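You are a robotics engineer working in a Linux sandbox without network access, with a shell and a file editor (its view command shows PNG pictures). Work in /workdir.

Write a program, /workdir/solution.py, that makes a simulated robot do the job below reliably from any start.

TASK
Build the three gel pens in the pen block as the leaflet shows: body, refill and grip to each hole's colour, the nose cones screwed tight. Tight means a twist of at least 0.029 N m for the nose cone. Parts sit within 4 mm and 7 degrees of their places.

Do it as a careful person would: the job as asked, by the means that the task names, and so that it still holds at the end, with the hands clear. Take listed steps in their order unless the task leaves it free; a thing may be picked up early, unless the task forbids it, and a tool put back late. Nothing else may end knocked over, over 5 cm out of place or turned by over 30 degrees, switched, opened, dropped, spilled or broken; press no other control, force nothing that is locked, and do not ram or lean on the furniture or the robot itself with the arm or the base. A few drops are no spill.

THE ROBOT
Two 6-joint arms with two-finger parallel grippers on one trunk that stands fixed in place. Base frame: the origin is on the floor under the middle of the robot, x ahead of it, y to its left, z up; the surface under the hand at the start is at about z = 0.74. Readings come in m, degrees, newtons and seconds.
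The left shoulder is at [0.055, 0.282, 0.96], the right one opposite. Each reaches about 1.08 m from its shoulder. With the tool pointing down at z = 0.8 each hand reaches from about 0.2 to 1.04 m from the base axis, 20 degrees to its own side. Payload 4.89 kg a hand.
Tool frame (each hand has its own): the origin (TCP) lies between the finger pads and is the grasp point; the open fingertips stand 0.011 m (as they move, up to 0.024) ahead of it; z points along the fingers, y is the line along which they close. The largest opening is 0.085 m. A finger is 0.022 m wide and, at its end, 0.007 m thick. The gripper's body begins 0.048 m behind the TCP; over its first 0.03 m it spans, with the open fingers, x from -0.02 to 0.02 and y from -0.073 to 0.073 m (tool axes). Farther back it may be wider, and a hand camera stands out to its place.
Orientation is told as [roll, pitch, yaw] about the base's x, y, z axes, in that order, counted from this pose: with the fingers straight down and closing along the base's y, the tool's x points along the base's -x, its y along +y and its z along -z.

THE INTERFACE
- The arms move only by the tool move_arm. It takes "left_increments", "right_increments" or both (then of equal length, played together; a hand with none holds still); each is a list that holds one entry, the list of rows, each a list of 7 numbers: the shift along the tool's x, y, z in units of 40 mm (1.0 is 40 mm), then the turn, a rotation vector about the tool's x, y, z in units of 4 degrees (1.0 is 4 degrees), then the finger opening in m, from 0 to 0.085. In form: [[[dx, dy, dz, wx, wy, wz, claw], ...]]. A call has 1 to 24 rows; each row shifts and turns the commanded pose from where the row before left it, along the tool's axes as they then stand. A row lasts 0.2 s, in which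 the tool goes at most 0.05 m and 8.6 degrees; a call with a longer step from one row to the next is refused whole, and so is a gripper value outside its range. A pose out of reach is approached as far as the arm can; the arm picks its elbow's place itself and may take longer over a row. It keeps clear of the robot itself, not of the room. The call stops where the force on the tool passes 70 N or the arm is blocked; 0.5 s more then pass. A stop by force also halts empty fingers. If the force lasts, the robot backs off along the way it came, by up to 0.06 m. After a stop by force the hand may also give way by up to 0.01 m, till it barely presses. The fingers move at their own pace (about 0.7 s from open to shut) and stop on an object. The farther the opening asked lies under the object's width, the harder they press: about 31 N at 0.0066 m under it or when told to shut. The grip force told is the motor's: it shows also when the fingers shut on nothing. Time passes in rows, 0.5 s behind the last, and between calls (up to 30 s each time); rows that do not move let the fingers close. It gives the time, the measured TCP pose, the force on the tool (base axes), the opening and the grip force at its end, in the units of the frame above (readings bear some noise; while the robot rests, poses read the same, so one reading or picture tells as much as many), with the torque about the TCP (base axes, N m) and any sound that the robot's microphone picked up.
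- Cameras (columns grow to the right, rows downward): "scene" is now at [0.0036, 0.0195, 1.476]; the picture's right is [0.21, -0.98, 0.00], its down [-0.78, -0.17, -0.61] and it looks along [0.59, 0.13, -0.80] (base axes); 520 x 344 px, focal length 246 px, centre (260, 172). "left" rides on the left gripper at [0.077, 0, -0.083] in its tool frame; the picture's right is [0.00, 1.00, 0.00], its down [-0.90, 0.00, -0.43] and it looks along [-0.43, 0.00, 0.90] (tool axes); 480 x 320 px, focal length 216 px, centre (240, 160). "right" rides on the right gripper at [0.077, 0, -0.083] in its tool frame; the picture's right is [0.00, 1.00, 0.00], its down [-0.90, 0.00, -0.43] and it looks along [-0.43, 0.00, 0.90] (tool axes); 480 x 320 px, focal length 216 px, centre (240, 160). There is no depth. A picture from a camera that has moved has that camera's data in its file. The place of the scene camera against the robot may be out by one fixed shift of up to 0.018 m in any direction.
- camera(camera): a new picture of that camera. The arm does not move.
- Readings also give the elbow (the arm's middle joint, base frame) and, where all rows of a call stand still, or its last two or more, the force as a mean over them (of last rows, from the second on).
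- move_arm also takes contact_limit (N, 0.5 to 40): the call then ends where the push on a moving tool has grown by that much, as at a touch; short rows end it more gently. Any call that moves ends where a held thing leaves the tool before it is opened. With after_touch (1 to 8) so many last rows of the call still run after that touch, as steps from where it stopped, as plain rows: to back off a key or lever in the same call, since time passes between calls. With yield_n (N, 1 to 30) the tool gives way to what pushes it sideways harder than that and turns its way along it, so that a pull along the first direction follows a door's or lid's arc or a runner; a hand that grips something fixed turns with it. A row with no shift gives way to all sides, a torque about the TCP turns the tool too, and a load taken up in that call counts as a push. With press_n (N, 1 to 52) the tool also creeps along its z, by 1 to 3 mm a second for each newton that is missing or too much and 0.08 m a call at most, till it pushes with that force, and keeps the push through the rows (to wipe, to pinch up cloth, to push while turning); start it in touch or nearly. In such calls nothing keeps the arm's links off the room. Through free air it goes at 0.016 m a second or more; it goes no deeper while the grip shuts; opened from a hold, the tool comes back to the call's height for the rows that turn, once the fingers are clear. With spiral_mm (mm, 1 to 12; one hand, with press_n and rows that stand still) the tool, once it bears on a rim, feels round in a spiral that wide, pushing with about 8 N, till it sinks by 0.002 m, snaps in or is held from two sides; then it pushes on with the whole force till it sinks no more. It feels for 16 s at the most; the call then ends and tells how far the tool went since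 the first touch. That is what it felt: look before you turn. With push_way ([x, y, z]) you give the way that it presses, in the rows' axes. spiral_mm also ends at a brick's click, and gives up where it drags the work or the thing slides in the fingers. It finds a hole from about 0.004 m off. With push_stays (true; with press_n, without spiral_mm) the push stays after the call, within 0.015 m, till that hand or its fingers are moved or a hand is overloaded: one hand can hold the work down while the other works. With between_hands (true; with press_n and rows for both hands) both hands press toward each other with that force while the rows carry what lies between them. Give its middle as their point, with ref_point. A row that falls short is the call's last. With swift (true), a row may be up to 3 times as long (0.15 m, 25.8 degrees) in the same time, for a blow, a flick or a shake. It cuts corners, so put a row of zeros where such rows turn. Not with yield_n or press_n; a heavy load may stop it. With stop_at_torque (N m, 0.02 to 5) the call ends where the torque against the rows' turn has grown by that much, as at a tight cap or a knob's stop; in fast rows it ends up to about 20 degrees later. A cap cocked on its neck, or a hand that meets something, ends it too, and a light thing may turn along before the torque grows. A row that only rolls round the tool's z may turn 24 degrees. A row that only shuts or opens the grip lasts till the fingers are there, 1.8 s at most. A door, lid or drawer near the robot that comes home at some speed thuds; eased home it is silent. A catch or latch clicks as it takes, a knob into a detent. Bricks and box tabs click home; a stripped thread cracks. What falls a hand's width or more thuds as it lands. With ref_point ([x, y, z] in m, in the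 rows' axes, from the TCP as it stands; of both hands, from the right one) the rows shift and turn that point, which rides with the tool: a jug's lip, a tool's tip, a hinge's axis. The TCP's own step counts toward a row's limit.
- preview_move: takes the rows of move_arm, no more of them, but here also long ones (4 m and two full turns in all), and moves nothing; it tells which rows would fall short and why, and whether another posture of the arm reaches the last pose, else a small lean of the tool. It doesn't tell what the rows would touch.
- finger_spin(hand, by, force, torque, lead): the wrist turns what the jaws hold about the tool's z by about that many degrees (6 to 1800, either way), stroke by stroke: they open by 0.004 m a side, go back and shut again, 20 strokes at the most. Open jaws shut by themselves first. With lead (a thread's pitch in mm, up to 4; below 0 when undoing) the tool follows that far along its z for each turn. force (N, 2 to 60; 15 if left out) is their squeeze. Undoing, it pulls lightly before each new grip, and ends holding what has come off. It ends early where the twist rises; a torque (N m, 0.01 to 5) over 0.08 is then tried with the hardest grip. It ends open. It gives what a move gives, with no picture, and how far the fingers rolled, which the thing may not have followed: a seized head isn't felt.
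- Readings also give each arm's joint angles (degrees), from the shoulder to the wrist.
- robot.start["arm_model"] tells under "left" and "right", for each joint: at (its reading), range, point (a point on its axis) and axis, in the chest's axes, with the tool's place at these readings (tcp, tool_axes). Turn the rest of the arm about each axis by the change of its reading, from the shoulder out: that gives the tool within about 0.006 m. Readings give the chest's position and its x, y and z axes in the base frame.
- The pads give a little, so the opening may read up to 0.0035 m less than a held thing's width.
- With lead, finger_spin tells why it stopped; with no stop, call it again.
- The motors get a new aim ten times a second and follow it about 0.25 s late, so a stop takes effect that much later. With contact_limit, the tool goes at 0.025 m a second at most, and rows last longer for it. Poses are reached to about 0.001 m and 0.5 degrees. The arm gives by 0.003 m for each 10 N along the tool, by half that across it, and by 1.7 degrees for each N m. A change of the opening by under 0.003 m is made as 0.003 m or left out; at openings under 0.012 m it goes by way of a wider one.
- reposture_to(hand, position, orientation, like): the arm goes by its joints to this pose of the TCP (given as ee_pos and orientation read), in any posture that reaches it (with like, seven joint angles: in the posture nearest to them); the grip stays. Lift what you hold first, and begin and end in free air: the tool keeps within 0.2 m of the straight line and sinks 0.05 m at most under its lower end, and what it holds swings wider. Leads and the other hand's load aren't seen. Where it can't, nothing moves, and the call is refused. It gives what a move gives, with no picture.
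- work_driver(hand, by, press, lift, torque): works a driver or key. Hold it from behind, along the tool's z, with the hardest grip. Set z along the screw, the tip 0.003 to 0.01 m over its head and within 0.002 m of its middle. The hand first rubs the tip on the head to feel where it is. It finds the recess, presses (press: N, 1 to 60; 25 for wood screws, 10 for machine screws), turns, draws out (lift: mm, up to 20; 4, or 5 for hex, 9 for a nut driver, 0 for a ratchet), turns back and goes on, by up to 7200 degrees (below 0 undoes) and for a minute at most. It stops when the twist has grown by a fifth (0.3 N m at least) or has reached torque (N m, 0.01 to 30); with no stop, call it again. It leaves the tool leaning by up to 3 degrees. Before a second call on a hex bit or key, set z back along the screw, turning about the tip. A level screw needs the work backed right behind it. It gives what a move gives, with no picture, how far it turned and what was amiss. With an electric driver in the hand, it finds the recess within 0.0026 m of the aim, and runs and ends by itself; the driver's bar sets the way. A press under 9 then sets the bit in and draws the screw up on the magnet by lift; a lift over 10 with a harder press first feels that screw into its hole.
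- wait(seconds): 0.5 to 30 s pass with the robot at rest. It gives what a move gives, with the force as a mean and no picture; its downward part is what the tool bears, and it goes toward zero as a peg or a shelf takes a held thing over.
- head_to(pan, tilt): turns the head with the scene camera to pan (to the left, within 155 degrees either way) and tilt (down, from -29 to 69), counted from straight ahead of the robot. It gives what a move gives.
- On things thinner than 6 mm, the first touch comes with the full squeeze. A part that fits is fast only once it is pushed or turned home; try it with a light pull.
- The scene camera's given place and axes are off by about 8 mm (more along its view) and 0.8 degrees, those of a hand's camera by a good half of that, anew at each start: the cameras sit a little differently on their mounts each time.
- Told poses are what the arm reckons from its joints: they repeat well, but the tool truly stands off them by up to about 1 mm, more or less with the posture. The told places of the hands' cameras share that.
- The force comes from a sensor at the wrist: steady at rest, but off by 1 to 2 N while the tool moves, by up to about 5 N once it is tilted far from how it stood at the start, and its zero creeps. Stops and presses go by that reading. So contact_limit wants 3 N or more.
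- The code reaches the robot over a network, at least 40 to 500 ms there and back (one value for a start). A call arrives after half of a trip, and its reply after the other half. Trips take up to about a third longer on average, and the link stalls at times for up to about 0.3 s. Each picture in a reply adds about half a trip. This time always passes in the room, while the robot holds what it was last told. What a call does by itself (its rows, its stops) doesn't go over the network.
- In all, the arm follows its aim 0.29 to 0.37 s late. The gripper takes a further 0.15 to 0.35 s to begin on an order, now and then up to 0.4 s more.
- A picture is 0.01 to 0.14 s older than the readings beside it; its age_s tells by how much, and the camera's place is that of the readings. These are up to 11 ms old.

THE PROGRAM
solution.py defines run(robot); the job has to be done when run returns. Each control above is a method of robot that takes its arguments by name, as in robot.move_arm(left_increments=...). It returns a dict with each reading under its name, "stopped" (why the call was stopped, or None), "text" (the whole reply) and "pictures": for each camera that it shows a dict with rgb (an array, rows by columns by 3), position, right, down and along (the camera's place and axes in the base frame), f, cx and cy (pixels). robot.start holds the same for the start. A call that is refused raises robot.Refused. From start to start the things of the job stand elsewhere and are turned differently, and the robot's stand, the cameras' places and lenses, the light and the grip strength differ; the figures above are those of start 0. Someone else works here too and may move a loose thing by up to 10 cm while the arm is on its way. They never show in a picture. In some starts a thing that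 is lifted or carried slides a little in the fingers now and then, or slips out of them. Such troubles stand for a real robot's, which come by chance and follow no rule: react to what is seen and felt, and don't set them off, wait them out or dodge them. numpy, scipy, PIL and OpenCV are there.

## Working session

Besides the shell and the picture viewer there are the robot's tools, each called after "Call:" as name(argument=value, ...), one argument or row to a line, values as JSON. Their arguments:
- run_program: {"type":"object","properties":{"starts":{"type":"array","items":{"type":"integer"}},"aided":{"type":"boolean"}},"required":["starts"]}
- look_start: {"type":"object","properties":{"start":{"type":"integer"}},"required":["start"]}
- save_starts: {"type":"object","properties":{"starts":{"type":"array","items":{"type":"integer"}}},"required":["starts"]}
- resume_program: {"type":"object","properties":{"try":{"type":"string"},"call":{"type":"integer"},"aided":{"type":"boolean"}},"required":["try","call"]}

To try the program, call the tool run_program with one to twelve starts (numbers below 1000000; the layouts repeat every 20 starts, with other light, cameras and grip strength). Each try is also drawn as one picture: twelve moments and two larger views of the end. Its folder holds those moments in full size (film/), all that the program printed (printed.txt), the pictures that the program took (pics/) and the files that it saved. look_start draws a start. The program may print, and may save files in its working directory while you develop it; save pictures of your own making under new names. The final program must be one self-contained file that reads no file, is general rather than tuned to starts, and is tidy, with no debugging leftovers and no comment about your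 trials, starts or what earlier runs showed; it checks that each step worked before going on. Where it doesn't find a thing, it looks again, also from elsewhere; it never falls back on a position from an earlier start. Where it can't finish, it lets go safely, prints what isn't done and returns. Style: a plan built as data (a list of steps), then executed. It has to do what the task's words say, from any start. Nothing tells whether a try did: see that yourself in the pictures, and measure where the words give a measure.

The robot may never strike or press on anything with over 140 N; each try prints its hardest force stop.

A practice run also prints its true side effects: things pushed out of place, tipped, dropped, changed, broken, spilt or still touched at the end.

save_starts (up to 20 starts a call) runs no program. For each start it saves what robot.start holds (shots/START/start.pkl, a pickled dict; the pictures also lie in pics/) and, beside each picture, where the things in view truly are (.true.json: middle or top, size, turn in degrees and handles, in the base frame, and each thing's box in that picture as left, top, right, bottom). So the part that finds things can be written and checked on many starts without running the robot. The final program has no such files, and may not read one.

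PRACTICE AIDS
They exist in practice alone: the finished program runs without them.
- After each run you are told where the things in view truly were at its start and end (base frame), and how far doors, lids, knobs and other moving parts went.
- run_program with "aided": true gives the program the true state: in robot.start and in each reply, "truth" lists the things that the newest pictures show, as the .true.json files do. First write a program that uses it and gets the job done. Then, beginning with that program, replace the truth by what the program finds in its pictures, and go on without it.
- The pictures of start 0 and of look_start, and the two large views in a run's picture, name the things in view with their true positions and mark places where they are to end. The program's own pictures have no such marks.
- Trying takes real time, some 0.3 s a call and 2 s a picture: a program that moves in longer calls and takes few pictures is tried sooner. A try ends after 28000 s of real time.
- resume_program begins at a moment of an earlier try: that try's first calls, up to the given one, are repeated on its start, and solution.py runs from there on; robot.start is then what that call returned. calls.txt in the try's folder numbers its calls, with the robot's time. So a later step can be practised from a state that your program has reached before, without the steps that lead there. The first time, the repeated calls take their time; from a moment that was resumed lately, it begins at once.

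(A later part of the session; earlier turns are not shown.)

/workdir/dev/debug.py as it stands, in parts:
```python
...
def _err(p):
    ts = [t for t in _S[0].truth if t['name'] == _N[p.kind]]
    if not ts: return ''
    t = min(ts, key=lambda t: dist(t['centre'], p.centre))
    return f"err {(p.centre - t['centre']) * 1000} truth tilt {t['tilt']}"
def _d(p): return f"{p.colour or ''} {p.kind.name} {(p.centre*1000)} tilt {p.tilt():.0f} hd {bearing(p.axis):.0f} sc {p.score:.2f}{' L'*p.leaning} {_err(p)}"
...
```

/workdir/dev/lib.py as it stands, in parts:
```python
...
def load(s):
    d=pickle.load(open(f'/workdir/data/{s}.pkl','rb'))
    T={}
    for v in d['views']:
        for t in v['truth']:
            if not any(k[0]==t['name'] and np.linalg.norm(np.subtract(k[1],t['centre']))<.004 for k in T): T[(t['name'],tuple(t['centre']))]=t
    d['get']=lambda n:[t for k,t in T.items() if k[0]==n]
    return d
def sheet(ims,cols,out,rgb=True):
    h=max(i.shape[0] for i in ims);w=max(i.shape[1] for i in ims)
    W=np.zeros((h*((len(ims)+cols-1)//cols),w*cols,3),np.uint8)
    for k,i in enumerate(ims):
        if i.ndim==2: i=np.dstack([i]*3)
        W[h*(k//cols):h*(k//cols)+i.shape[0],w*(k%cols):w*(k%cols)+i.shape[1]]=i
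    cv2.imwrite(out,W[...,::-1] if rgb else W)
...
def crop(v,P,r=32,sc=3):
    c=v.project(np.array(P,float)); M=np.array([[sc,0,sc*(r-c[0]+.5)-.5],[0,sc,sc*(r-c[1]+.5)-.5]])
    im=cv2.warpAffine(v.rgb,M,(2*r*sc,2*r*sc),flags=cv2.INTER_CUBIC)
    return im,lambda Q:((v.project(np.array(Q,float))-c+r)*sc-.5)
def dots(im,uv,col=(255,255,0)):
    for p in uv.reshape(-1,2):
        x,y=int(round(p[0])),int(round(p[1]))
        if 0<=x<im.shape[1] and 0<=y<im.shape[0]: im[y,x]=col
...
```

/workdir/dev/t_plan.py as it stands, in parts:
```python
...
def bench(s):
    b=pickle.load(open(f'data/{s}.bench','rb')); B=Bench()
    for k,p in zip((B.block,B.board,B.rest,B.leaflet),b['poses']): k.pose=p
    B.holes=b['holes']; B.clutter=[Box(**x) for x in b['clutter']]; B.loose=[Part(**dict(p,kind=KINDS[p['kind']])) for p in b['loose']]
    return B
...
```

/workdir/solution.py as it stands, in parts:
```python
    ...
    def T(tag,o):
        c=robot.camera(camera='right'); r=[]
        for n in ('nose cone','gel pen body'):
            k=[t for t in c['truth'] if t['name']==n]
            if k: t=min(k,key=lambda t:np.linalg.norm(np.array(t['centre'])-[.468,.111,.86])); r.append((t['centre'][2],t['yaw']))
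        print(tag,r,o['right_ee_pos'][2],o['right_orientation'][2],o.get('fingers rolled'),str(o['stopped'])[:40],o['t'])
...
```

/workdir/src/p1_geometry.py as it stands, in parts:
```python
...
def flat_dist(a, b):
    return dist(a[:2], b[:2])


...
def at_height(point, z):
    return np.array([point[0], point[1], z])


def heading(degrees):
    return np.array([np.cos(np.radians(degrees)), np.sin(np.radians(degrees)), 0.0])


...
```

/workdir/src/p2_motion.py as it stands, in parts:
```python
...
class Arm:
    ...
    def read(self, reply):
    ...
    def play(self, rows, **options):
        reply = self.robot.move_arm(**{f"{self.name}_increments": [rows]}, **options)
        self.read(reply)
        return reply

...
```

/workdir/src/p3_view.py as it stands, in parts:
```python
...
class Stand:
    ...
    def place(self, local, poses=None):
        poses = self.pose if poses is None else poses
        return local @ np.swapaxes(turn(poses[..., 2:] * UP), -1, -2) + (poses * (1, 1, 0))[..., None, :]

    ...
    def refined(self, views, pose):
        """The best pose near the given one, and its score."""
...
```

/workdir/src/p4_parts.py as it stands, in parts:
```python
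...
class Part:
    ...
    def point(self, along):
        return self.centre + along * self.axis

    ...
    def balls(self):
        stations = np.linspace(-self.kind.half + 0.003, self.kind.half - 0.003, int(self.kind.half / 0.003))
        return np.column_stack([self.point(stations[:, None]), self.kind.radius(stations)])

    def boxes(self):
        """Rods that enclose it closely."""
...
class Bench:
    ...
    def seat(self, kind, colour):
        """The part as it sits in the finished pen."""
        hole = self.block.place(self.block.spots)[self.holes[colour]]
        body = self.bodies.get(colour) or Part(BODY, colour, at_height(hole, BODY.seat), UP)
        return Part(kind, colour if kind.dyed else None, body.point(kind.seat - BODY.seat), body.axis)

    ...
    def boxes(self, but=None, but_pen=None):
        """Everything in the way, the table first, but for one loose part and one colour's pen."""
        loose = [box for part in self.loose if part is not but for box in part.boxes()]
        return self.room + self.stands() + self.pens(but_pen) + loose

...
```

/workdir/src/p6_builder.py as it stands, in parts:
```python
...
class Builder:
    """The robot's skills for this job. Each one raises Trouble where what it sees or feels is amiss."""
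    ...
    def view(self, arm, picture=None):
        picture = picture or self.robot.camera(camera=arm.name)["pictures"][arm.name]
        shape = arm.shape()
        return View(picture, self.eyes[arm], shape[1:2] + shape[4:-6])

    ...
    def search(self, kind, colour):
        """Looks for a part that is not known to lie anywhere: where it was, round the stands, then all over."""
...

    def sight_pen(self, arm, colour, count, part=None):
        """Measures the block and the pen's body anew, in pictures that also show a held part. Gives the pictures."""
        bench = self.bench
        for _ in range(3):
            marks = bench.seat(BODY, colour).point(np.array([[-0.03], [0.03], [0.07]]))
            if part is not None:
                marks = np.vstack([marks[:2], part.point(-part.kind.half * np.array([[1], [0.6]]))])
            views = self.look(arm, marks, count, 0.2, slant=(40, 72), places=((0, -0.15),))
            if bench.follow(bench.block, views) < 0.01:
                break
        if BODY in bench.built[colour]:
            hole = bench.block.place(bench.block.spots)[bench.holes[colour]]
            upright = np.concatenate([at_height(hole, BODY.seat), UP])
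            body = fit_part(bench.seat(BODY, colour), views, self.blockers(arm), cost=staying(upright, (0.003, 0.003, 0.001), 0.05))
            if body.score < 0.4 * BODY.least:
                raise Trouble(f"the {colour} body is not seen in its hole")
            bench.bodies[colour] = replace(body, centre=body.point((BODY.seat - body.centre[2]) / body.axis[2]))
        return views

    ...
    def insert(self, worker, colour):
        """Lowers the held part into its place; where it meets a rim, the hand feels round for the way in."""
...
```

Call:
resume_program(
  try="014_start0",
  call=126,
  aided=true,
)

```text
start 0: the program ran to its end; ended at 474 s after 20 calls; force stops 0; side effects: gel body purple is still touched; picture: runs/025_start0/film.png
truly, at the start (base frame, m): pen block middle [0.489, 0.162, 0.761], turned -112.0 degrees; gel pen body middle [0.537, 0.38, 0.766], turned -162.0 degrees; gel refill middle [0.608, -0.149, 0.808], turned 94.0 degrees; pen grip middle [0.603, -0.022, 0.754], turned 124.0 degrees; gel pen body middle [0.58, 0.393, 0.766], turned -162.0 degrees; gel refill middle [0.601, -0.059, 0.808], turned 94.0 degrees; pen grip middle [0.574, -0.059, 0.764], turned 90.0 degrees; gel pen body middle [0.494, 0.366, 0.766], turned -162.0 degrees; gel refill middle [0.605, -0.104, 0.808], turned 94.0 degrees; pen grip middle [0.559, -0.199, 0.746], turned -11.0 degrees; nose cone middle [0.526, -0.037, 0.755], turned 128.0 degrees; nose cone middle [0.53, -0.111, 0.755], turned -178.0 degrees; nose cone middle [0.573, -0.124, 0.755], turned -53.0 degrees; pen rest middle [0.536, 0.38, 0.752], turned -72.0 degrees; gel pen leaflet middle [0.78, 0.237, 0.873], turned -101.0 degrees; pen parts board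 middle [0.555, -0.108, 0.76], turned -86.0 degrees
truly, at the end (base frame, m): pen block middle [0.489, 0.163, 0.761], turned -112.0 degrees; gel pen body middle [0.537, 0.38, 0.766], turned -162.0 degrees; pen grip middle [0.603, -0.022, 0.754], turned 124.0 degrees; gel pen body middle [0.58, 0.393, 0.766], turned -162.0 degrees; gel refill middle [0.603, -0.061, 0.809], turned 94.0 degrees; pen grip middle [0.468, 0.112, 0.864], turned 84.0 degrees; gel pen body middle [0.468, 0.112, 0.818], turned -21.0 degrees; gel refill middle [0.467, 0.112, 0.844], turned -171.0 degrees; pen grip middle [0.559, -0.199, 0.746], turned -11.0 degrees; nose cone middle [0.468, 0.111, 0.889], turned 148.0 degrees; nose cone middle [0.53, -0.111, 0.755], turned -178.0 degrees; nose cone middle [0.573, -0.124, 0.755], turned -53.0 degrees; pen parts board middle [0.555, -0.108, 0.76], turned -86.0 degrees; pen rest middle [0.536, 0.38, 0.752], turned -72.0 degrees; gel pen leaflet middle [0.78, 0.237, 0.873], turned -101.0 degrees
down [(0.892, -173.0), (0.818, -21.0)] 0.9043 0.1 None None 290.8
run [(0.891, 62.0), (0.818, -21.0)] 0.9039 60.2 480.0 None 331.6
run [(0.889, -90.0), (0.818, -21.0)] 0.9026 -30.9 480.0 None 373.4
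run [(0.889, 170.0), (0.818, -21.0)] 0.9025 50.7 79.0 the twist at the wrist rose to the torqu 398.6
0.045 [(0.889, 167.0), (0.818, -21.0)] 0.9026 48.9 0.0 the twist at the wrist rose to the torqu 411.0
0.06 [(0.889, 161.0), (0.818, -21.0)] 0.9027 44.6 0.0 the twist at the wrist rose to the torqu 423.7
0.06 [(0.889, 153.0), (0.818, -21.0)] 0.9028 43.0 0.0 the twist at the wrist rose to the torqu 436.4
0.07 [(0.889, 151.0), (0.818, -21.0)] 0.9028 42.2 0.0 the twist at the wrist rose to the torqu 448.9
0.07 [(0.889, 149.0), (0.818, -21.0)] 0.903 41.6 0.0 the twist at the wrist rose to the torqu 461.4
0.078 [(0.889, 148.0), (0.818, -21.0)] 0.9031 40.9 0.0 the twist at the wrist rose to the torqu 474.3
```

```bash
cd /workdir; ls runs/024_start4/pics | head -8; cat runs/024_start4/pics/$(ls runs/024_start4/pics | grep json | grep -v true | sed -n 5p) | head -c 900; cat > dev/replay.py <<'E'
import sys; sys.path.insert(0,'/workdir/dev'); from lib import *
import json,os,types
from PIL import Image
G=src(1,2,3,4,5,6); globals().update({k:v for k,v in G.items() if not k.startswith('__')})
np.set_printoptions(precision=1,suppress=True,linewidth=200)
NAME={'body':'gel pen body','refill':'gel refill','grip':'pen grip','nose cone':'nose cone'}
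def de(o):
    if isinstance(o,dict):
        if '__k' in o: return KINDS[o['__k']]
        if '__c' in o:
            x=G[o['__c']].__new__(G[o['__c']]); x.__dict__.update({k:de(v) for k,v in o.items() if k!='__c'}); return x
        return {k:de(v) for k,v in o.items()}
    if isinstance(o,(list,tuple)): return type(o)(de(x) for x in o)
    return o
class Run:
    def __init__(s,name):
        s.name=name; s.dir=f'/workdir/runs/{name}'; s.looks=pickle.load(open(s.dir+'/looks.pkl','rb'))
        s.files=sorted(glob.glob(s.dir+'/pics/*.png'),key=lambda f:int(os.path.basename(f).split('_')[0]))
    def pic(s,n):
        f=s.files[n+2]; d=json.load(open(f[:-4]+'.json')); d['rgb']=np.array(Image.open(f).convert('RGB')); return d
    def get(s,L):
        B=Builder.__new__(Builder); B.bench=de(L['bench']); B.left,B.right=de(L['arms']); arm=getattr(B,L['arm']); eye=de(L['eye']); eye.arm=arm; B.eyes={arm:eye}; vs=[]
        for n,p,a,o,t in L['views']:
            arm.position,arm.axes,arm.opening=p,a,o; pic=s.pic(n); v=B.view(arm,pic); v.rgb=pic['rgb']; v.truth=t; vs.append(v)
        return B,arm,vs
def truths(vs,name):
    o={}
    for v in vs:
        for t in v.truth:
            if t['name']==name: o[tuple(t['centre'])]=t
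    return list(o.values())
E
cat > /tmp/d5.py <<'E'
exec(open('/workdir/dev/replay.py').read())
ims=[]
for s in (1,2,4,5,6,7):
    R=Run(f'024_start{s}'); Ls=[L for L in R.looks if 'confirm' in L['by'] and 'teal' in L['step']]
    for key in ('body','refill','grip','mount nose','screw'):
        l=[L for L in Ls if key in L['step']] or [Ls[-1]]
        B,arm,vs=R.get(l[-1])
        for v in vs[:2]:
            im,_=crop(v,B.bench.seat(BODY,'teal').point(.045),r=48,sc=3); ims.append(im[:,96:192])
sheet(ims,20,'/workdir/view/a.png')
E
python /tmp/d5.py
```

```text
000_left.json
000_left.png
000_right.json
000_right.png
000_scene.json
000_scene.png
004_scene.json
004_scene.png
{"position": [0.5941, 0.2885, 1.0614], "right": [-0.9847, 0.1743, -0.0031], "down": [0.1724, 0.9712, -0.1641], "along": [-0.0256, -0.1621, -0.9865], "f": 215.7, "cx": 240.0, "cy": 160.0, "age_s": 0.105}
```

View /workdir/view/a.png

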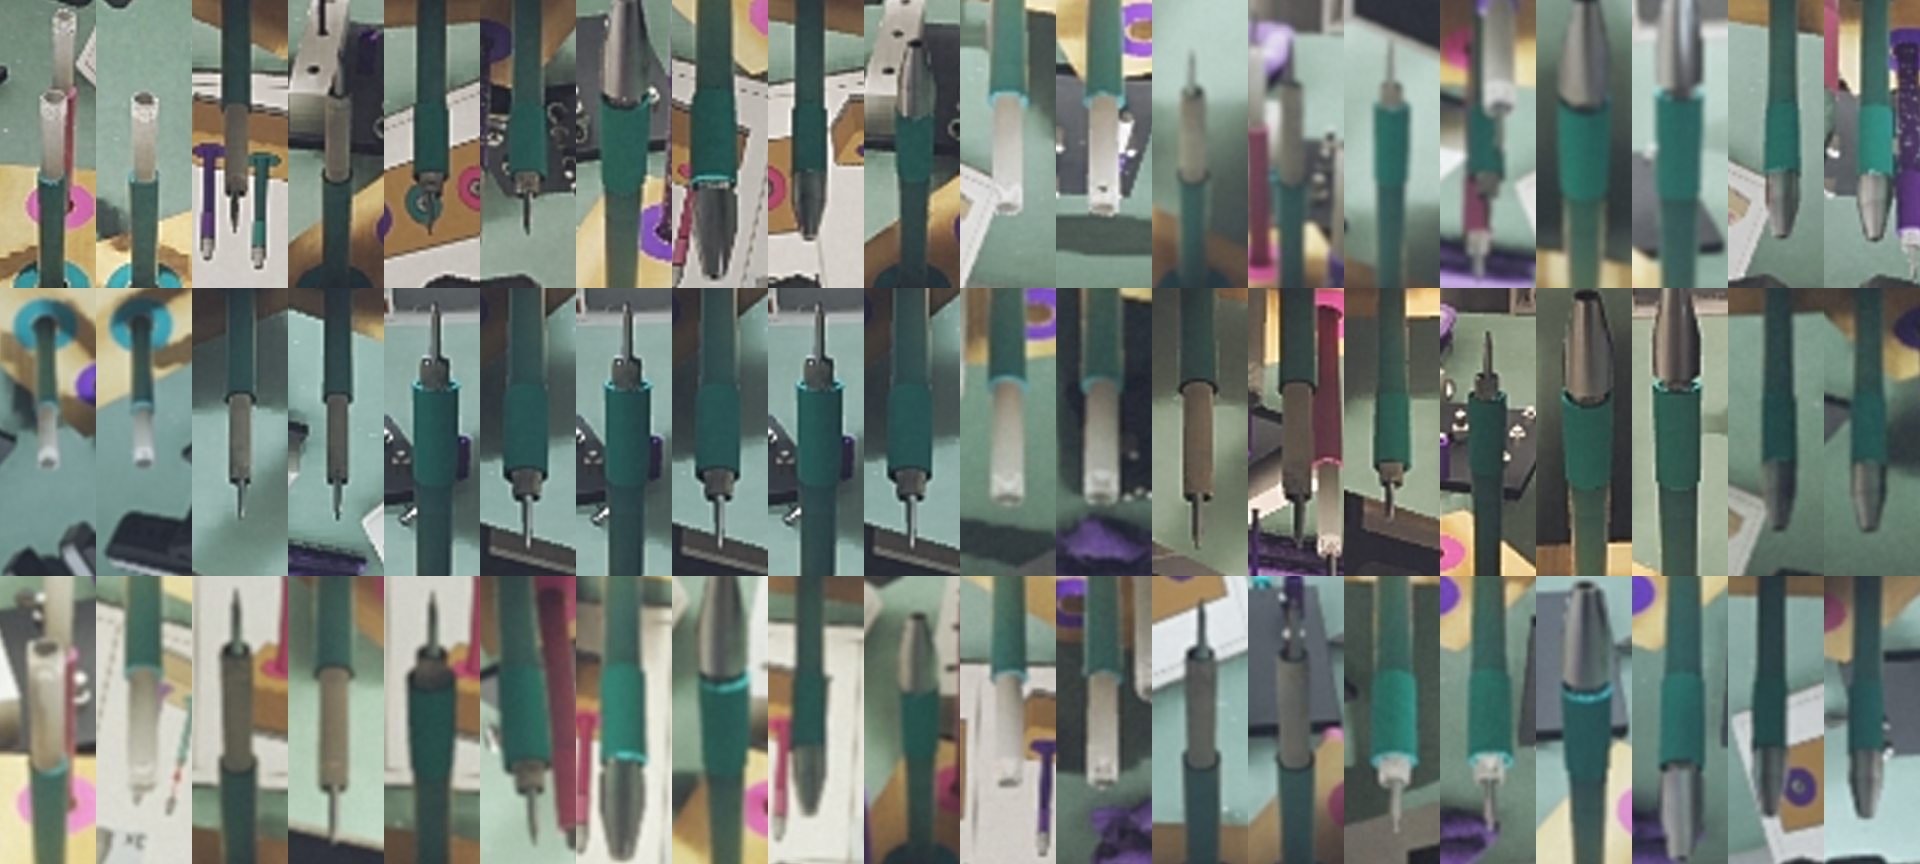

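```bash
cd /workdir; export OMP_NUM_THREADS=1 OPENBLAS_NUM_THREADS=1; cat > /tmp/d6.py <<'E'
exec(open('/workdir/dev/replay.py').read())
from collections import Counter
D=[];T=Counter();E=[]
for s in (1,2,3,4,5,6,7):
    R=Run(f'024_start{s}')
    for i,L in enumerate(R.looks[:-1]):
        if 'sight_pen' not in L['by']: continue
        K=de(R.looks[i+1]['bench']); holes=K.block.place(K.block.spots); tr=L['views'][-1][4]
        for t in tr:
            if t['name'] in('gel pen body','pen grip','nose cone') and t['centre'][2] in(.818,.864,.892,.889):
                d=min((np.subtract(t['centre'],h)[:2]*1000 for h in holes),key=np.linalg.norm)
                if np.linalg.norm(d)<10: D.append([s,t['centre'][2],*d]); T[t['tilt']]+=t['name']=='gel pen body'
D=np.array(D); print(T)
for z in(.818,.864,.889):
    d=D[D[:,1]==z][:,2:]; print(z,len(d),d.mean(0),d.std(0),np.percentile(np.linalg.norm(d,axis=1),[50,90,99,100]))
for s in range(1,8): d=D[D[:,0]==s][:,2:]; print(s,d.mean(0),d.std(0))
E
python /tmp/d6.py; f(){ sed -n "$2p" runs/024_start$1/log.txt | grep -v -E "survey|== |  picked" | sed -E 's/ truth tilt / tt/; s/ +/ /g; s/\[ /[/g; s/the (right|left) tool went since the first touch//; s/move_arm //' | cut -c1-150; echo; }; f 5 1,44; f 5 100,128; f 3 72,98; f 7 82,90
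```

```text
Counter({0: 616, 180: 0})
0.818 616 [0.3 0.1] [0.6 0.6] [0.8 1.4 1.8 2.3]
0.864 340 [0.1 0.1] [0.6 0.6] [0.7 1.4 2.  2.1]
0.889 97 [0.2 0.1] [0.7 0.5] [0.8 1.4 1.6 1.7]
1 [ 0.1 -0.2] [0.4 0.5]
2 [0.2 0.1] [0.6 0.6]
3 [0.  0.5] [0.7 0.4]
4 [ 0.1 -0. ] [0.5 0.4]
5 [0.9 0.5] [0.5 0.5]
6 [0.1 0. ] [0.6 0.5]
7 [ 0.2 -0.2] [0.6 0.6]
[20 p9 55s] rings 0.20 n8 [534.6 167.9] bias [0. 0. 0.1]
[38 p17 100s] rings 0.26 n8 [534.5 168.9] bias [0. 0. -0.2]
[52 p22 143s] parts board moved 32
[66 p27 196s] pen rest moved 26
[75 p30 226s] pen rest moved 6
[75 p30 226s] located pink body [608.1 418.2 766. ] tilt 90 hd 72 sc 0.79 err [5.1 18.2 0. ] tt90
[75 p30 226s] pick left at [612.2 431. 781.2] merit 2.90 open 20 lean -60 down 30 roll -0 load [4.1 0. 19.9]
[90 p33 269s] held moved [-6.3 -0.1 -2.7] turned 1.0 sc 0.75 err [0.4 -0.2 25.3] tt180 | assumed err [-0.4 -0.1 18.6] t
[91 p33 272s] insert left at [556.6 127.3 874.9] seat [571.5 126.6 752. ] deepest 752.0
[93 p33 276s] left [555.7 126. 850.3] op=0.0112 F=[-5.0, -0.1, -1.4] Mz=0.03 stop=touch []
[94 p33 294s] left [558.2 129. 850.7] op=0.0112 F=[-8.5, -1.3, 2.0] Mz=-0.03 stop=None [': [0.0028, 0.003, 0.0002]']
[95 p33 295s] left [558.4 128.8 850.7] op=0.0112 F=[-7.7, -1.0, -0.4] Mz=-0.06 stop=touch []
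Trying again: the body does not go in
[104 p36 311s] held moved [0.5 0.4 -0.1] turned 0.7 sc 0.86 err [-0.5 0.2 25.5] tt180 | assumed err [-0.2 -0.3 25.9] t
[105 p36 313s] insert left at [555.9 125.6 874.3] seat [571.1 126. 752. ] deepest 752.0
[107 p36 318s] left [555.3 125.6 850.3] op=0.0112 F=[-5.7, 0.7, -1.4] Mz=-0.1 stop=touch []
[108 p36 335s] left [557.6 124. 850.1] op=0.0112 F=[-6.3, 1.2, 1.6] Mz=-0.03 stop=None [': [0.0025, -0.0017, -0.0001]']
[109 p36 336s] left [557.6 123.4 850.3] op=0.0112 F=[-5.5, 0.2, 0.1] Mz=-0.01 stop=touch []
Trying again: the body does not go in
[119 p39 353s] held moved [-0.4 -0.3 -0.2] turned 0.9 sc 0.78 err [0.5 -0.1 24.9] tt179 | assumed err [0.4 0.3 24.5] t
[120 p39 356s] insert left at [555.6 125.3 874.2] seat [571.4 126.1 752. ] deepest 752.0
[122 p39 360s] left [555.4 125.3 849.8] op=0.0112 F=[-6.0, -0.9, -1.1] Mz=0.06 stop=touch []
[123 p39 378s] left [555.9 129.4 849.9] op=0.0112 F=[-6.2, -4.5, 2.0] Mz=-0.13 stop=None [': [0.0007, 0.0046, 0.0]']
[124 p39 379s] left [555.9 129.4 849.8] op=0.0112 F=[-7.2, -3.0, -0.8] Mz=-0.1 stop=touch []
[124 p39 379s] !!! mount body pink: the body does not go in
put in the pink body: the body does not go in
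[126 p39 387s] put aside
[145 p45 441s] located pink body [397.5 105.2 745.7] tilt 90 hd 100 sc 1.23 err [-0.5 -0.8 -0.3] tt90
[145 p45 441s] team ('left', 1.3)
[145 p45 441s] pick left at [400. 91.2 767.4] merit 1.30 open 20 lean 75 down 15 roll -0 load [19.3 0. 17.3]
[161 p48 493s] pen block moved 3
[161 p48 493s] held moved [0. -0.1 -0.1] turned 0.3 sc 0.95 err [-0.3 -0.3 -0.1] tt0 | assumed err [-0.4 -0.3 -0.2] t

[413 p101 1147s] located pink grip [620.7 -110.3 764. ] tilt 0 hd 0 sc 1.18 err [-0.3 -0.3 -0. ] tt0
[413 p101 1147s] pick right at [616.9 -109.3 786.5] merit 2.96 open 22 lean 0 down 0 roll 0 load [4. 0. 22.5]
[429 p104 1193s] pen n3 pink body [569. 127.2 818. ] tilt 1 hd 50 sc 0.74 err [-1. -0.8 0. ] tt0
[429 p104 1193s] held moved [0.9 -0.2 -0.6] turned 2.2 sc 0.85 err [-0.2 -0.9 -0.1] tt1 | assumed err [-1.1 -0.8 -0.7] t
[434 p104 1206s] hold left of 7 best 1.38 toward -130 pitch 67 op 0.0115 F [3.6 0. -1.6]
[434 p104 1206s] insert right at [565.6 131.1 950.2] seat [569.5 127.7 850. ] deepest 850.0
[436 p104 1210s] right [565.1 131. 920.6] op=0.0129 F=[-0.1, 0.5, 1.1] Mz=0.02 stop=touch []
[437 p104 1215s] right [564.7 130.6 898.4] op=0.0129 F=[0.0, 0.2, 1.2] Mz=0.0 stop=sank [': [-0.0003, -0.0006, -0.0218]']
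[438 p104 1217s] right [564.8 130.7 896.5] op=0.0129 F=[0.2, 0.9, -1.8] Mz=0.04 stop=touch []
Trying again: the grip does not go in
[449 p107 1240s] pen n3 pink body [569.2 127.9 818. ] tilt 1 hd -5 sc 0.78 err [-0.8 -0.1 0. ] tt0
[449 p107 1240s] held moved [-0.3 -0.3 0.7] turned 1.8 sc 0.89 err [-0.5 -0.4 -0.5] tt2 | assumed err [-0.3 -0.8 0.2] t
[455 p107 1257s] hold left of 9 best 1.45 toward -130 pitch 67 op 0.0115 F [4.7 -0.4 -1.1]
[455 p107 1257s] insert right at [565.7 129.1 951.5] seat [569.8 127.8 850. ] deepest 850.0
[457 p107 1262s] right [565. 130.3 921.1] op=0.0129 F=[0.1, 0.8, 1.5] Mz=0.03 stop=touch []
[458 p107 1270s] right [564.5 128.9 906.7] op=0.0129 F=[-0.1, 1.2, 1.1] Mz=0.03 stop=sank [': [-0.0008, -0.0017, -0.0142]']
[459 p107 1272s] right [564.5 129. 906.2] op=0.0129 F=[-0.3, 0.7, 0.6] Mz=0.03 stop=touch []
Trying again: the grip does not go in
[470 p110 1294s] pen n3 pink body [568.2 128.2 818. ] tilt 1 hd 46 sc 0.74 err [-0.8 0.2 0. ] tt0
[470 p110 1294s] held moved [0.4 -0.1 -0.2] turned 0.5 sc 0.88 err [0.3 -0.8 0.3] tt3 | assumed err [-0. -0.9 0. ] t
[476 p110 1312s] hold left of 9 best 1.38 toward -130 pitch 59 op 0.0112 F [6.1 -2.4 -1.7]
[476 p110 1312s] insert right at [563.6 131.1 950.4] seat [568.7 128.6 850. ] deepest 850.0
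[478 p110 1316s] right [563.3 131.8 920. ] op=0.0129 F=[-0.5, 1.4, 0.7] Mz=0.01 stop=touch []
[479 p110 1331s] right [563.6 128.2 905. ] op=0.0129 F=[-0.3, 1.8, 1.2] Mz=0.0 stop=sank [': [0.0007, -0.0036, -0.0037]']
[480 p110 1332s] right [563.5 128.5 904.8] op=0.0129 F=[-0.2, 1.1, 0.6] Mz=0.0 stop=touch []
[480 p110 1332s] !!! mount grip pink: the grip does not go in
put on the pink grip: the grip does not go in

[327 p78 896s] located pink grip [553.2 -99.7 761.8] tilt 114 hd 143 sc 1.11 L err [0.2 0.3 -0.2] tt62
[327 p78 896s] pick right at [557.2 -102.8 780.8] merit 2.93 open 22 lean -45 down 21 roll 0 load [-2.1 0. 19.5]
[344 p81 948s] pen n3 pink body [643.8 156. 818. ] tilt 1 hd 37 sc 0.60 err [-1.2 -1. 0. ] tt0
[344 p81 948s] held moved [-0.2 0.9 -0.9] turned 8.4 sc 0.93 err [-0.6 -0.5 -0.4] tt3 | assumed err [0.1 0.2 -1.2] t
[349 p81 959s] hold left of 23 best 1.11 toward -110 pitch 67 op 0.0112 F [0.7 -1.3 4.1]
[349 p81 959s] insert right at [653.3 141.6 937.2] seat [644.3 156.4 850. ] deepest 850.0
[351 p81 963s] right [651.1 142.5 907.1] op=0.0125 F=[-0.3, 0.3, 2.2] Mz=-0.03 stop=touch []
[352 p81 981s] right [650.5 143.3 906.8] op=0.0125 F=[-1.4, 0.4, 7.9] Mz=-0.03 stop=None [': [-0.0007, 0.0007, -0.0001]']
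Trying again: the grip does not go in
[364 p84 1004s] pen n3 pink body [643.6 157.6 818. ] tilt 1 hd -91 sc 0.58 err [0.6 0.6 0. ] tt0
[364 p84 1004s] held moved [-0.5 0.2 0.7] turned 8.2 sc 1.28 err [-0.9 0.6 -0.1] tt11 | assumed err [-0.5 -0.1 -0.1] t
[369 p84 1016s] hold left of 24 best 1.19 toward -80 pitch 49 op 0.0115 F [0.3 0.2 2.1]
[369 p84 1016s] insert right at [650.9 140.4 937.5] seat [643.6 157. 850. ] deepest 850.0
[371 p84 1020s] right [649. 142.3 907.4] op=0.0125 F=[-0.3, 0.1, 1.1] Mz=-0.06 stop=touch []
[372 p84 1029s] right [650.3 140.3 889.1] op=0.0125 F=[0.0, 1.0, 1.4] Mz=0.02 stop=sank [': [0.0009, -0.0021, -0.006]']
[373 p84 1030s] right [650.3 140.1 889. ] op=0.0125 F=[-0.9, 0.5, 1.4] Mz=-0.04 stop=touch []
Trying again: the grip does not go in
[384 p87 1052s] pen n3 pink body [644.1 157. 818. ] tilt 1 hd -83 sc 0.62 err [0.1 -0. 0. ] tt0
[384 p87 1052s] held moved [-0.1 0.3 -0.4] turned 2.6 sc 1.24 err [-1.3 0.3 -0.2] tt5 | assumed err [-1.1 0.6 -0.6] t
[390 p87 1067s] hold left of 23 best 1.17 toward -110 pitch 65 op 0.0112 F [0.6 -0.8 4.3]
[390 p87 1067s] insert right at [651.6 141.4 939.7] seat [644.1 156.6 850. ] deepest 850.0
[392 p87 1071s] right [650.3 142.8 908.1] op=0.0125 F=[-0.5, 1.0, 2.3] Mz=-0.07 stop=touch []
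[393 p87 1077s] right [649.9 143.5 874.5] op=0.0125 F=[-0.3, 0.7, 2.0] Mz=-0.04 stop=sank [': [-0.0004, 0.0007, -0.0334]']
[394 p87 1078s] inserted bottom [643.9 157.3 850.7] op 0.0125
[403 p89 1094s] pen n2 pink body [643.7 157.8 818. ] tilt 1 hd 49 sc 0.52 err [0.7 0.8 0. ] tt0
[403 p89 1094s] confirm pink grip [643.5 156.7 862.4] tilt 1 hd 153 sc 1.22 err [-0.5 -0.3 -1.6] tt0

[381 p86 1069s] located teal grip [622.6 -134.1 746.7] tilt 90 hd 89 sc 1.26 err [-0.4 -1.1 0.7] tt90
[381 p86 1069s] pick right at [622.7 -127.3 768.3] merit 2.17 open 22 lean -75 down 15 roll -0 load [1. 0. 22.7]
[397 p89 1111s] pen n3 teal body [646.2 174. 818. ] tilt 1 hd 24 sc 0.31 err [-0.8 -0. 0. ] tt0
[397 p89 1111s] held moved [-1.7 1.6 -3.4] turned 4.7 sc 1.01 err [-0.1 -1. -0.6] tt175 | assumed err [-0.7 2.1 -3.2] t
Trying again: the grip cannot be put on as it lies in the hand
Trying again: the grip cannot be put on as it lies in the hand
[400 p89 1119s] !!! mount grip teal: the grip cannot be put on as it lies in the hand
put on the teal grip: the grip cannot be put on as it lies in the hand
```

```bash
cd /workdir; cat > dev/picks.py <<'E'
import re,sys,glob
for d in sorted(glob.glob(f'/workdir/runs/{sys.argv[1]}_*')):
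    L=open(d+'/log.txt').read().split('\n'); kind=''
    for i,l in enumerate(L):
        m=re.search(r'located +(\w* ?\w+) \[.*tilt (\d+).*sc (\S+)( L)? err (\[.*\])',l)
        if m: kind,loc=m[1],m
        m=re.search(r'pick (\w)\w+ at \[.* (\S+) *\] merit (\S+) open (\d+) lean (\S+) down (\S+) roll (\S+) load (.*)',l)
        if m and any(k in kind for k in sys.argv[2:]):
            ev=[]
            for x in L[i+1:]:
                if 'located' in x or '== ' in x: break
                k=re.search(r'picked op (\S+)',x)
                if k: ev.append(k[1][3:])
                if 'put aside' in x: ev.append('aside')
                if 'held moved' in x: ev.append('tt'+''.join(re.findall(r'truth tilt (\d+)',x)[:1])+'/'+re.search(r'turned (\d+)',x)[1])
                k=re.search(r'first touch: \[(\S+), (\S+), (\S+)\]',x)
                if k: ev.append('(%.1f,%.1f,%.1f)'%tuple(float(v)*1000 for v in k.groups()))
                if 'inserted' in x: ev.append('OK')
                if '!!!' in x or 'Trying' in x: ev.append('!'+x.split(': ')[-1][-22:])
            print(d[-2:].strip('t'),kind[-4:],'t'+loc[2]+(loc[4] or ''),m[1],'z'+m[2][1:],'m'+m[3],'o'+m[4],'l'+m[5],'d'+m[6],re.sub(r' +',' ',m[8]),' '.join(ev))
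E
python dev/picks.py 024 cone
```

```text
1 cone t103 r z77.4 m2.69 o33 l180 d0 [ 0. 0.1 22.2] 229 asideTraceback (most recent call last):
  File "/workdir/dev/picks.py", line 17, in <module>
    if k: ev.append('(%.1f,%.1f,%.1f)'%tuple(float(v)*1000 for v in k.groups()))
                                       ~~~~~^^^^^^^^^^^^^^^^^^^^^^^^^^^^^^^^^^^
  File "/workdir/dev/picks.py", line 17, in <genexpr>
    if k: ev.append('(%.1f,%.1f,%.1f)'%tuple(float(v)*1000 for v in k.groups()))
                                             ~~~~~^^^
ValueError: could not convert string to float: "-0.0013]'"
```

```bash
cd /workdir; sed -i 's/(\\S+), (\\S+), (\\S+)\\]/([-.e\\d]+), ([-.e\\d]+), ([-.e\\d]+)\\]/' dev/picks.py; python dev/picks.py 024 cone | cut -c1-190;  python dev/picks.py 024 grip | cut -c1-190
```

```text
1 cone t103 r z77.4 m2.69 o33 l180 d0 [ 0. 0.1 22.2] 229 aside
1 cone t103 r z68.5 m1.47 o22 l60 d43 [14.2 0. 18.6] 127 tt3/0 (2.1,0.4,-1.3) OK
1 cone t103 r z77.4 m2.29 o33 l-180 d0 [-8. -0.1 22.2] 229 aside
1 cone t103 r z65.6 m1.73 o22 l-45 d58 [-14. 0. 16.2] 127 tt1/0 (-0.4,0.7,-3.9) OK !s not seen in its hole
1 cone t103 r z76.6 m2.69 o22 l-103 d0 [-7.9 0. 21.4] 127 aside
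1 cone t103 r z65.6 m1.73 o22 l-45 d58 [-14. 0. 16.2] 127 tt2/1 (2.0,2.7,-4.5) OK
2 cone t103 r z67.3 m1.78 o34 l-132 d0 [-4.1 -0.2 22.1] ! out of the right hand
2 cone t103 r z78.5 m1.47 o22 l-60 d43 [-14.2 0. 18.6] 127 tt2/3 (0.2,2.5,-4.2) OK
2 cone t103 r z68.5 m1.47 o22 l-60 d43 [-14.2 0. 18.6] 127 tt4/2 (0.2,2.5,-3.3) OK
2 cone t103 r z67.4 m2.29 o33 l-180 d0 [-8. -0.1 22.2] 229 aside
2 cone t103 r z65.6 m1.73 o22 l-45 d58 [-14. 0. 16.2] 127 tt0/0 (-1.7,2.5,-4.3) OK
3 cone t103 r z68.5 m1.47 o22 l-60 d43 [-14.2 0. 18.6] 127 tt2/2 (0.4,3.0,-3.8) OK
3 cone t103 r z76.3 m1.61 o27 l-103 d0 [ 5.2 -0.8 21.1] 127 aside
3 cone t103 r z65.6 m1.73 o22 l-45 d58 [-14. 0. 16.2] 127 tt1/0 (-0.6,2.4,-3.6) OK
3 cone t103 r z68.5 m1.47 o22 l-60 d43 [-14.2 0. 18.6] 127 tt1/1 (-0.4,3.3,-4.6) OK
4 cone t103 r z68.6 m2.98 o22 l-103 d0 [-3.9 0. 23.4] 129 aside
4 cone t103 r z65.6 m1.73 o22 l-45 d58 [-14. 0. 16.2] 129 tt1/1 (-2.6,0.4,-4.6) OK
4 cone t103 l z67.3 m1.85 o22 l90 d13 [ 0.8 0. 22.5] 126 tt3/0 (1.6,2.0,-9.9) !d out of the left hand
4 cone t103 r z76.6 m2.77 o22 l-103 d0 [-7.9 0. 21.4] 129 aside
4 cone t103 r z65.6 m1.73 o22 l-45 d58 [-14. 0. 16.2] 129 tt1/2 (-1.1,-2.5,-0.1) !se cone does not go in tt1/4 (0.4,-0.4,-0.2) !se cone does not go in tt0/7 (-0.9,-1.8,-0.2) !se cone does no
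4 cone t103 l z67.3 m1.85 o22 l90 d13 [ 0.8 0. 22.5] 126 !s not seen in its hole !s not seen in its hole tt3/0 (0.3,-3.7,-7.0) !se cone does not go in
4 cone t103 l z67.3 m1.85 o22 l90 d13 [ 0.8 0. 22.5] !d out of the left hand
4 cone t103 l z67.3 m1.85 o22 l90 d13 [ 0.8 0. 22.5] 129 tt2/0 (-1.0,-2.6,-7.5) !se cone does not go in tt2/1 (0.2,-4.0,-7.7) !se cone does not go in tt2/2 (-0.3,-6.0,-3.5) !se cone does not
4 cone t103 l z65.6 m1.73 o22 l-45 d58 [-14. 0. 16.2] 129 tt2/2 (1.3,-1.3,-0.1) !se cone does not go in tt3/0 (0.7,-3.9,-8.2) !se cone does not go in tt1/31 (0.1,-3.5,-8.2) !se cone does not
4 cone t103 l z67.3 m1.85 o22 l90 d13 [ 0.8 0. 22.5] 126 tt1/2 (0.4,6.6,-7.2) !d out of the left hand
5 cone t103 l z67.3 m1.85 o22 l90 d13 [ 0.8 0. 22.5] 129 tt1/0 (-1.7,2.0,-3.9) OK
5 cone t103 r z67.4 m1.49 o34 l115 d0 [ 4.3 -0.5 22.2] 123 aside
5 cone t103 r z65.6 m1.73 o22 l-45 d58 [-14. 0. 16.2] !e way to the nose cone
5 cone t103 l z67.3 m1.85 o22 l90 d13 [ 0.8 0. 22.5] 123 !d out of the left hand
5 cone t103 r z76.6 m2.04 o22 l-103 d0 [-7.9 0. 21.4] 129 aside
5 cone t103 r z65.6 m1.73 o22 l-45 d58 [-14. 0. 16.2] 129 tt1/0 (0.7,1.5,-4.0) OK
5 cone t103 r z65.6 m1.73 o22 l-45 d58 [-14. 0. 16.2] 129 tt2/0 (-0.7,-1.3,-0.8) OK
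6 cone t103 r z68.6 m2.93 o22 l-103 d0 [-3.9 -0. 23.4] 127 aside
6 cone t103 r z65.6 m1.73 o22 l-45 d58 [-14. 0. 16.2] 127 tt2/3 (1.2,2.3,-3.8) OK
6 cone t103 r z67.3 m1.90 o34 l-132 d0 [-4.1 -0.2 22.1] 123 aside
6 cone t103 r z68.6 m2.98 o22 l-103 d0 [-3.9 0. 23.4] 127 aside
6 cone t103 r z65.6 m1.73 o22 l-45 d58 [-14. 0. 16.2] 127 tt1/2 (-2.0,-2.0,-3.5) OK
6 cone t103 r z67.4 m2.49 o33 l-180 d0 [ 4. -0.1 22.2] 123 aside
6 cone t103 r z68.6 m2.98 o22 l-103 d0 [-3.9 0. 23.4] 127 aside
6 cone t103 r z65.6 m1.73 o22 l-45 d58 [-14. 0. 16.2] 127 tt2/2 (0.5,1.9,-4.0) OK
7 cone t103 r z75.3 m1.49 o34 l-132 d0 [-0.1 -0.2 20.1] 24 aside
7 cone t103 r z65.6 m1.73 o22 l-45 d58 [-14. 0. 16.2] 129 tt2/3 (0.8,3.2,-3.7) OK
7 cone t137 L r z72.5 m2.84 o22 l-137 d0 [ 5.3 0. 23.4] 123 aside
7 cone t103 r z65.6 m1.73 o22 l-45 d58 [-14. 0. 16.2] 129 tt4/3 (0.4,3.4,-3.0) OK !s not seen in its hole
7 cone t103 r z68.5 m1.47 o22 l-60 d43 [-14.2 0. 18.6] 129 tt4/0 (-2.4,2.3,-0.6) OK
1 grip t0 r z71.5 m3.18 o22 l0 d0 [-0. 0. 17.5] 081 tt1/1 (2.0,1.4,-34.4) OK
1 grip t0 r z81.5 m3.18 o22 l0 d0 [-0. 0. 17.5] 081 tt2/0 (0.1,-0.7,-33.4) OK
1 grip t0 r z86.2 m3.10 o22 l-15 d15 [ 1.6 0. 22.6] 088 tt1/0 (0.1,-0.5,-33.7) OK
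2 grip t0 r z76.5 m3.13 o22 l0 d0 [ 2. 0. 22.5] 081 tt1/0 (-0.5,0.0,-12.7) OK
2 grip t0 r z94.5 m2.10 o18 l0 d0 [ 8. 0. 30.5] 081 tt2/1 (0.5,-0.1,-20.5) !he grip does not go in tt1/1 (0.4,-0.2,-33.5) OK
2 grip t0 r z86.7 m3.15 o22 l-15 d15 [ 3.6 0. 22.6] 077 tt1/0 (1.8,1.2,-34.4) OK
3 grip t114 L r z80.8 m2.93 o22 l-45 d21 [-2.1 0. 19.5] 088 tt3/8 (-0.7,0.7,-0.1) !he grip does not go in tt11/8 (0.9,-2.1,-6.0) !he grip does not go in tt5/2 (-0.4,0.7,-33.4) OK
3 grip t0 r z81.5 m3.18 o22 l0 d0 [-0. 0. 17.5] 08 tt2/0 (-1.9,-1.9,-34.4) OK
3 grip t0 r z76.5 m3.13 o22 l0 d0 [ 2. 0. 22.5] 08 tt2/0 (-0.6,-0.5,-33.5) OK
4 grip t0 r z86.2 m3.10 o22 l-15 d15 [ 1.6 0. 22.6] 085 tt1/0 (-0.3,-1.0,-33.5) OK
4 grip t0 r z76.7 m3.15 o22 l-15 d15 [ 3.6 0. 22.6] 07 tt1/1 (-1.1,-0.2,-12.0) OK
4 grip t0 r z71.5 m3.18 o22 l0 d0 [-0. 0. 17.5] 085 tt2/1 (0.6,0.5,-34.4) OK
5 grip t0 r z86.5 m2.96 o22 l0 d0 [ 4. 0. 22.5] 084 tt1/2 (-0.3,-0.6,-21.8) !he grip does not go in tt2/1 (-0.8,-1.7,-14.2) !he grip does not go in tt3/0 (0.7,-3.6,-3.7) !he grip does not go
5 grip t0 r z71.5 m3.18 o22 l0 d0 [-0. 0. 17.5] 084 tt2/0 (1.0,-2.4,-34.5) OK
5 grip t0 r z76.7 m3.15 o22 l-15 d15 [ 3.6 0. 22.6] 077 tt1/1 (-3.2,-2.2,-34.2) OK
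5 grip t0 r z81.5 m3.18 o22 l0 d0 [-0. 0. 17.5] 073 tt3/0 (-0.1,-0.8,-33.8) OK
6 grip t0 r z81.5 m3.18 o22 l0 d0 [-0. 0. 17.5] 084 tt0/2 (-0.3,-0.6,-0.3) OK
6 grip t0 r z71.5 m2.98 o22 l0 d0 [ 8. 0. 17.5] 084 tt1/1 (-0.8,2.4,0.0) OK
6 grip t90 r z67.1 m3.16 o22 l-90 d0 [ 0. 0. 20.5] 087 aside
6 grip t90 r z62.9 m1.49 o22 l-30 d60 [-3.6 0. 26.2] 087 tt179/0 (-3.0,-1.8,-34.6) OK
7 grip t90 r z68.3 m2.17 o22 l75 d15 [-1. 0. 22.7] 075 tt179/0 (-2.4,1.2,-35.9) OK
7 grip t90 r z68.3 m2.17 o22 l-75 d15 [ 1. 0. 22.7] 087 tt175/4 !as it lies in the hand !as it lies in the hand !as it lies in the hand
7 grip t90 l z68.3 m2.17 o22 l-75 d15 [ 1. 0. 22.7] 087 tt179/0 (-2.6,-0.3,-35.1) OK
7 grip t0 r z86.7 m3.15 o22 l-15 d15 [ 3.6 0. 22.6] 087 tt2/0 (-1.3,2.0,0.0) OK
```

```bash
cd /workdir; export OMP_NUM_THREADS=1 OPENBLAS_NUM_THREADS=1; sed -n 200,204p runs/024_start5/log.txt | cut -c1-200; cat > /tmp/d7.py <<'E'
exec(open('/workdir/dev/replay.py').read())
for s in (5,1,2,3,4,6,7):
  R=Run(f'024_start{s}')
  for L in R.looks:
    if not('take_stock rest' in L['step'] or 'mount body' in L['step'] and 'locate' in L['by']): continue
    B,arm,vs=R.get(L); K=B.bench; t=truths(vs,'pen rest')
    if not t or flat_dist(t[0]['centre'],vs[0].position)>.3: continue
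    t=t[0]; tp=np.array([*t['centre'][:2],np.radians(t['yaw'])])
    a=K.rest.refined(vs,tp); flip=np.array([*(at_height(tp,0)-.025*heading(t['yaw']))[:2],tp[2]+np.pi]); b=K.rest.refined(vs,flip); c=K.rest.refined(vs,tp+(0,0,np.pi))
    print(s,L['step'],len(vs),'before',(K.rest.pose-tp)[:2]*1000,round(np.degrees(K.rest.pose[2]-tp[2]))%360,'true %.2f'%a[1],(a[0]-tp)[:2]*1000,'flip25 %.2f flip0 %.2f'%(b[1],c[1]))
    if s==5 and 'take' in L['step']:
        ims=[]
        for v in vs[:4]:
            im,f=crop(v,t['centre'],r=90,sc=2); dots(im,f(np.vstack([bx.balls(.002)[:,:3] for bx in K.rest.boxes()[1:]]))); ims.append(im)
        sheet(ims,4,'/workdir/view/a.png')
E
python /tmp/d7.py
```

```text
[772 p161 2223s]  located  nose cone [402.1 -97.3 745.2] tilt 103 hd -119 sc 0.69 err [ 0.1 -0.3  0.2] truth tilt 103
[772 p161 2223s]   team ('right', 1.73)
[772 p161 2223s]  pick right at [ 399.1 -102.8  765.6] merit 1.73 open 22 lean -45 down 58 roll 0 load [-14.    0.   16.2]
[775 p161 2234s]    move_arm right [ 399.4 -102.4  792.9] op=0.0224 F=[1.0, 1.9, -0.6] Mz=0.05 stop=None ["t of reach, approached as far as the arm can: row 4 (row 4: the arm would meet the robot's bo
[776 p161 2236s] !!! mount nose cone teal: the fingers met something on the way to the nose cone
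5 take_stock rest 5 before [28.8 27.7] 358 true 2.79 [-1.  -0.6] flip25 1.64 flip0 2.21
5 mount body pink 3 before [ 6.3 20.4] 359 true 2.61 [-0.9  1. ] flip25 1.55 flip0 1.98
5 mount body teal 3 before [ 4.2 17. ] 1 true 2.23 [-0.4 -0.2] flip25 1.43 flip0 1.71
5 mount body teal 5 before [-0.4 -0.3] 0 true 2.30 [-0.8  0.8] flip25 1.41 flip0 1.85
5 mount body teal 3 before [-0.8  0.8] 359 true 2.24 [0.5 0.3] flip25 1.17 flip0 1.82
5 mount body purple 3 before [0.6 0.3] 359 true 1.94 [-0.8  0.4] flip25 1.07 flip0 1.68
1 take_stock rest 5 before [-4.7 -4.1] 359 true 2.76 [-0.4  0.1] flip25 1.57 flip0 2.25
1 mount body pink 3 before [-0.5  0.2] 0 true 2.62 [-0.   1.8] flip25 1.64 flip0 2.05
1 mount body teal 3 before [-0.   1.8] 0 true 2.15 [-0.6  1.5] flip25 1.35 flip0 1.63
1 mount body purple 3 before [-0.6  1.5] 359 true 1.85 [0.2 0.7] flip25 1.08 flip0 1.51
2 take_stock rest 5 before [ -2.5 -14.1] 0 true 2.60 [-0.1  0.1] flip25 1.41 flip0 2.06
2 mount body pink 3 before [-0.1  0.1] 0 true 2.67 [0.2 0.9] flip25 1.63 flip0 2.12
2 mount body teal 3 before [0.1 0.9] 0 true 2.06 [-0.9  0.6] flip25 1.32 flip0 1.74
2 mount body purple 3 before [-0.9  0.7] 0 true 1.74 [-0.6 -0.8] flip25 1.06 flip0 1.50
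3 take_stock rest 5 before [ 2.3 -5.5] 0 true 2.71 [-1.2  0.9] flip25 1.57 flip0 2.19
3 mount body pink 3 before [-1.1  0.9] 0 true 2.59 [-0.7  0.1] flip25 1.52 flip0 2.07
3 mount body teal 3 before [-0.7  0.1] 0 true 2.18 [-0.  -0.4] flip25 1.35 flip0 1.75
3 mount body purple 3 before [-0.  -0.4] 0 true 1.75 [-0.5 -1. ] flip25 1.14 flip0 1.54
4 take_stock rest 5 before [-0.8 -4.4] 356 true 2.68 [0.  0.3] flip25 1.62 flip0 2.12
4 mount body pink 3 before [0.  0.2] 0 true 2.53 [0.2 1.1] flip25 1.57 flip0 1.94
4 mount body teal 3 before [0.2 1.2] 0 true 2.31 [0.4 0.3] flip25 1.43 flip0 1.87
4 mount body purple 3 before [0.4 0.3] 0 true 1.81 [0.4 0.3] flip25 0.96 flip0 1.41
6 take_stock rest 5 before [5.6 8.6] 1 true 2.61 [0.4 0.5] flip25 1.45 flip0 2.09
6 mount body pink 3 before [0.4 0.5] 0 true 2.75 [0.  0.7] flip25 1.62 flip0 2.20
6 mount body teal 3 before [-1.   1.7] 0 true 2.15 [0.9 1.9] flip25 1.37 flip0 1.76
6 mount body purple 3 before [1.7 1.9] 0 true 1.85 [1.1 2.4] flip25 1.15 flip0 1.61
7 take_stock rest 5 before [-3.7  3.5] 1 true 2.69 [0.5 0.2] flip25 1.59 flip0 2.11
7 mount body pink 3 before [0.5 0.1] 359 true 2.72 [-0.   0.7] flip25 2.16 flip0 2.19
7 mount body teal 3 before [-0.   0.7] 0 true 2.12 [-0.4 -0.2] flip25 1.44 flip0 1.75
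7 mount body purple 3 before [-0.5 -0.2] 1 true 1.75 [-0.5  0.5] flip25 1.06 flip0 1.51
```

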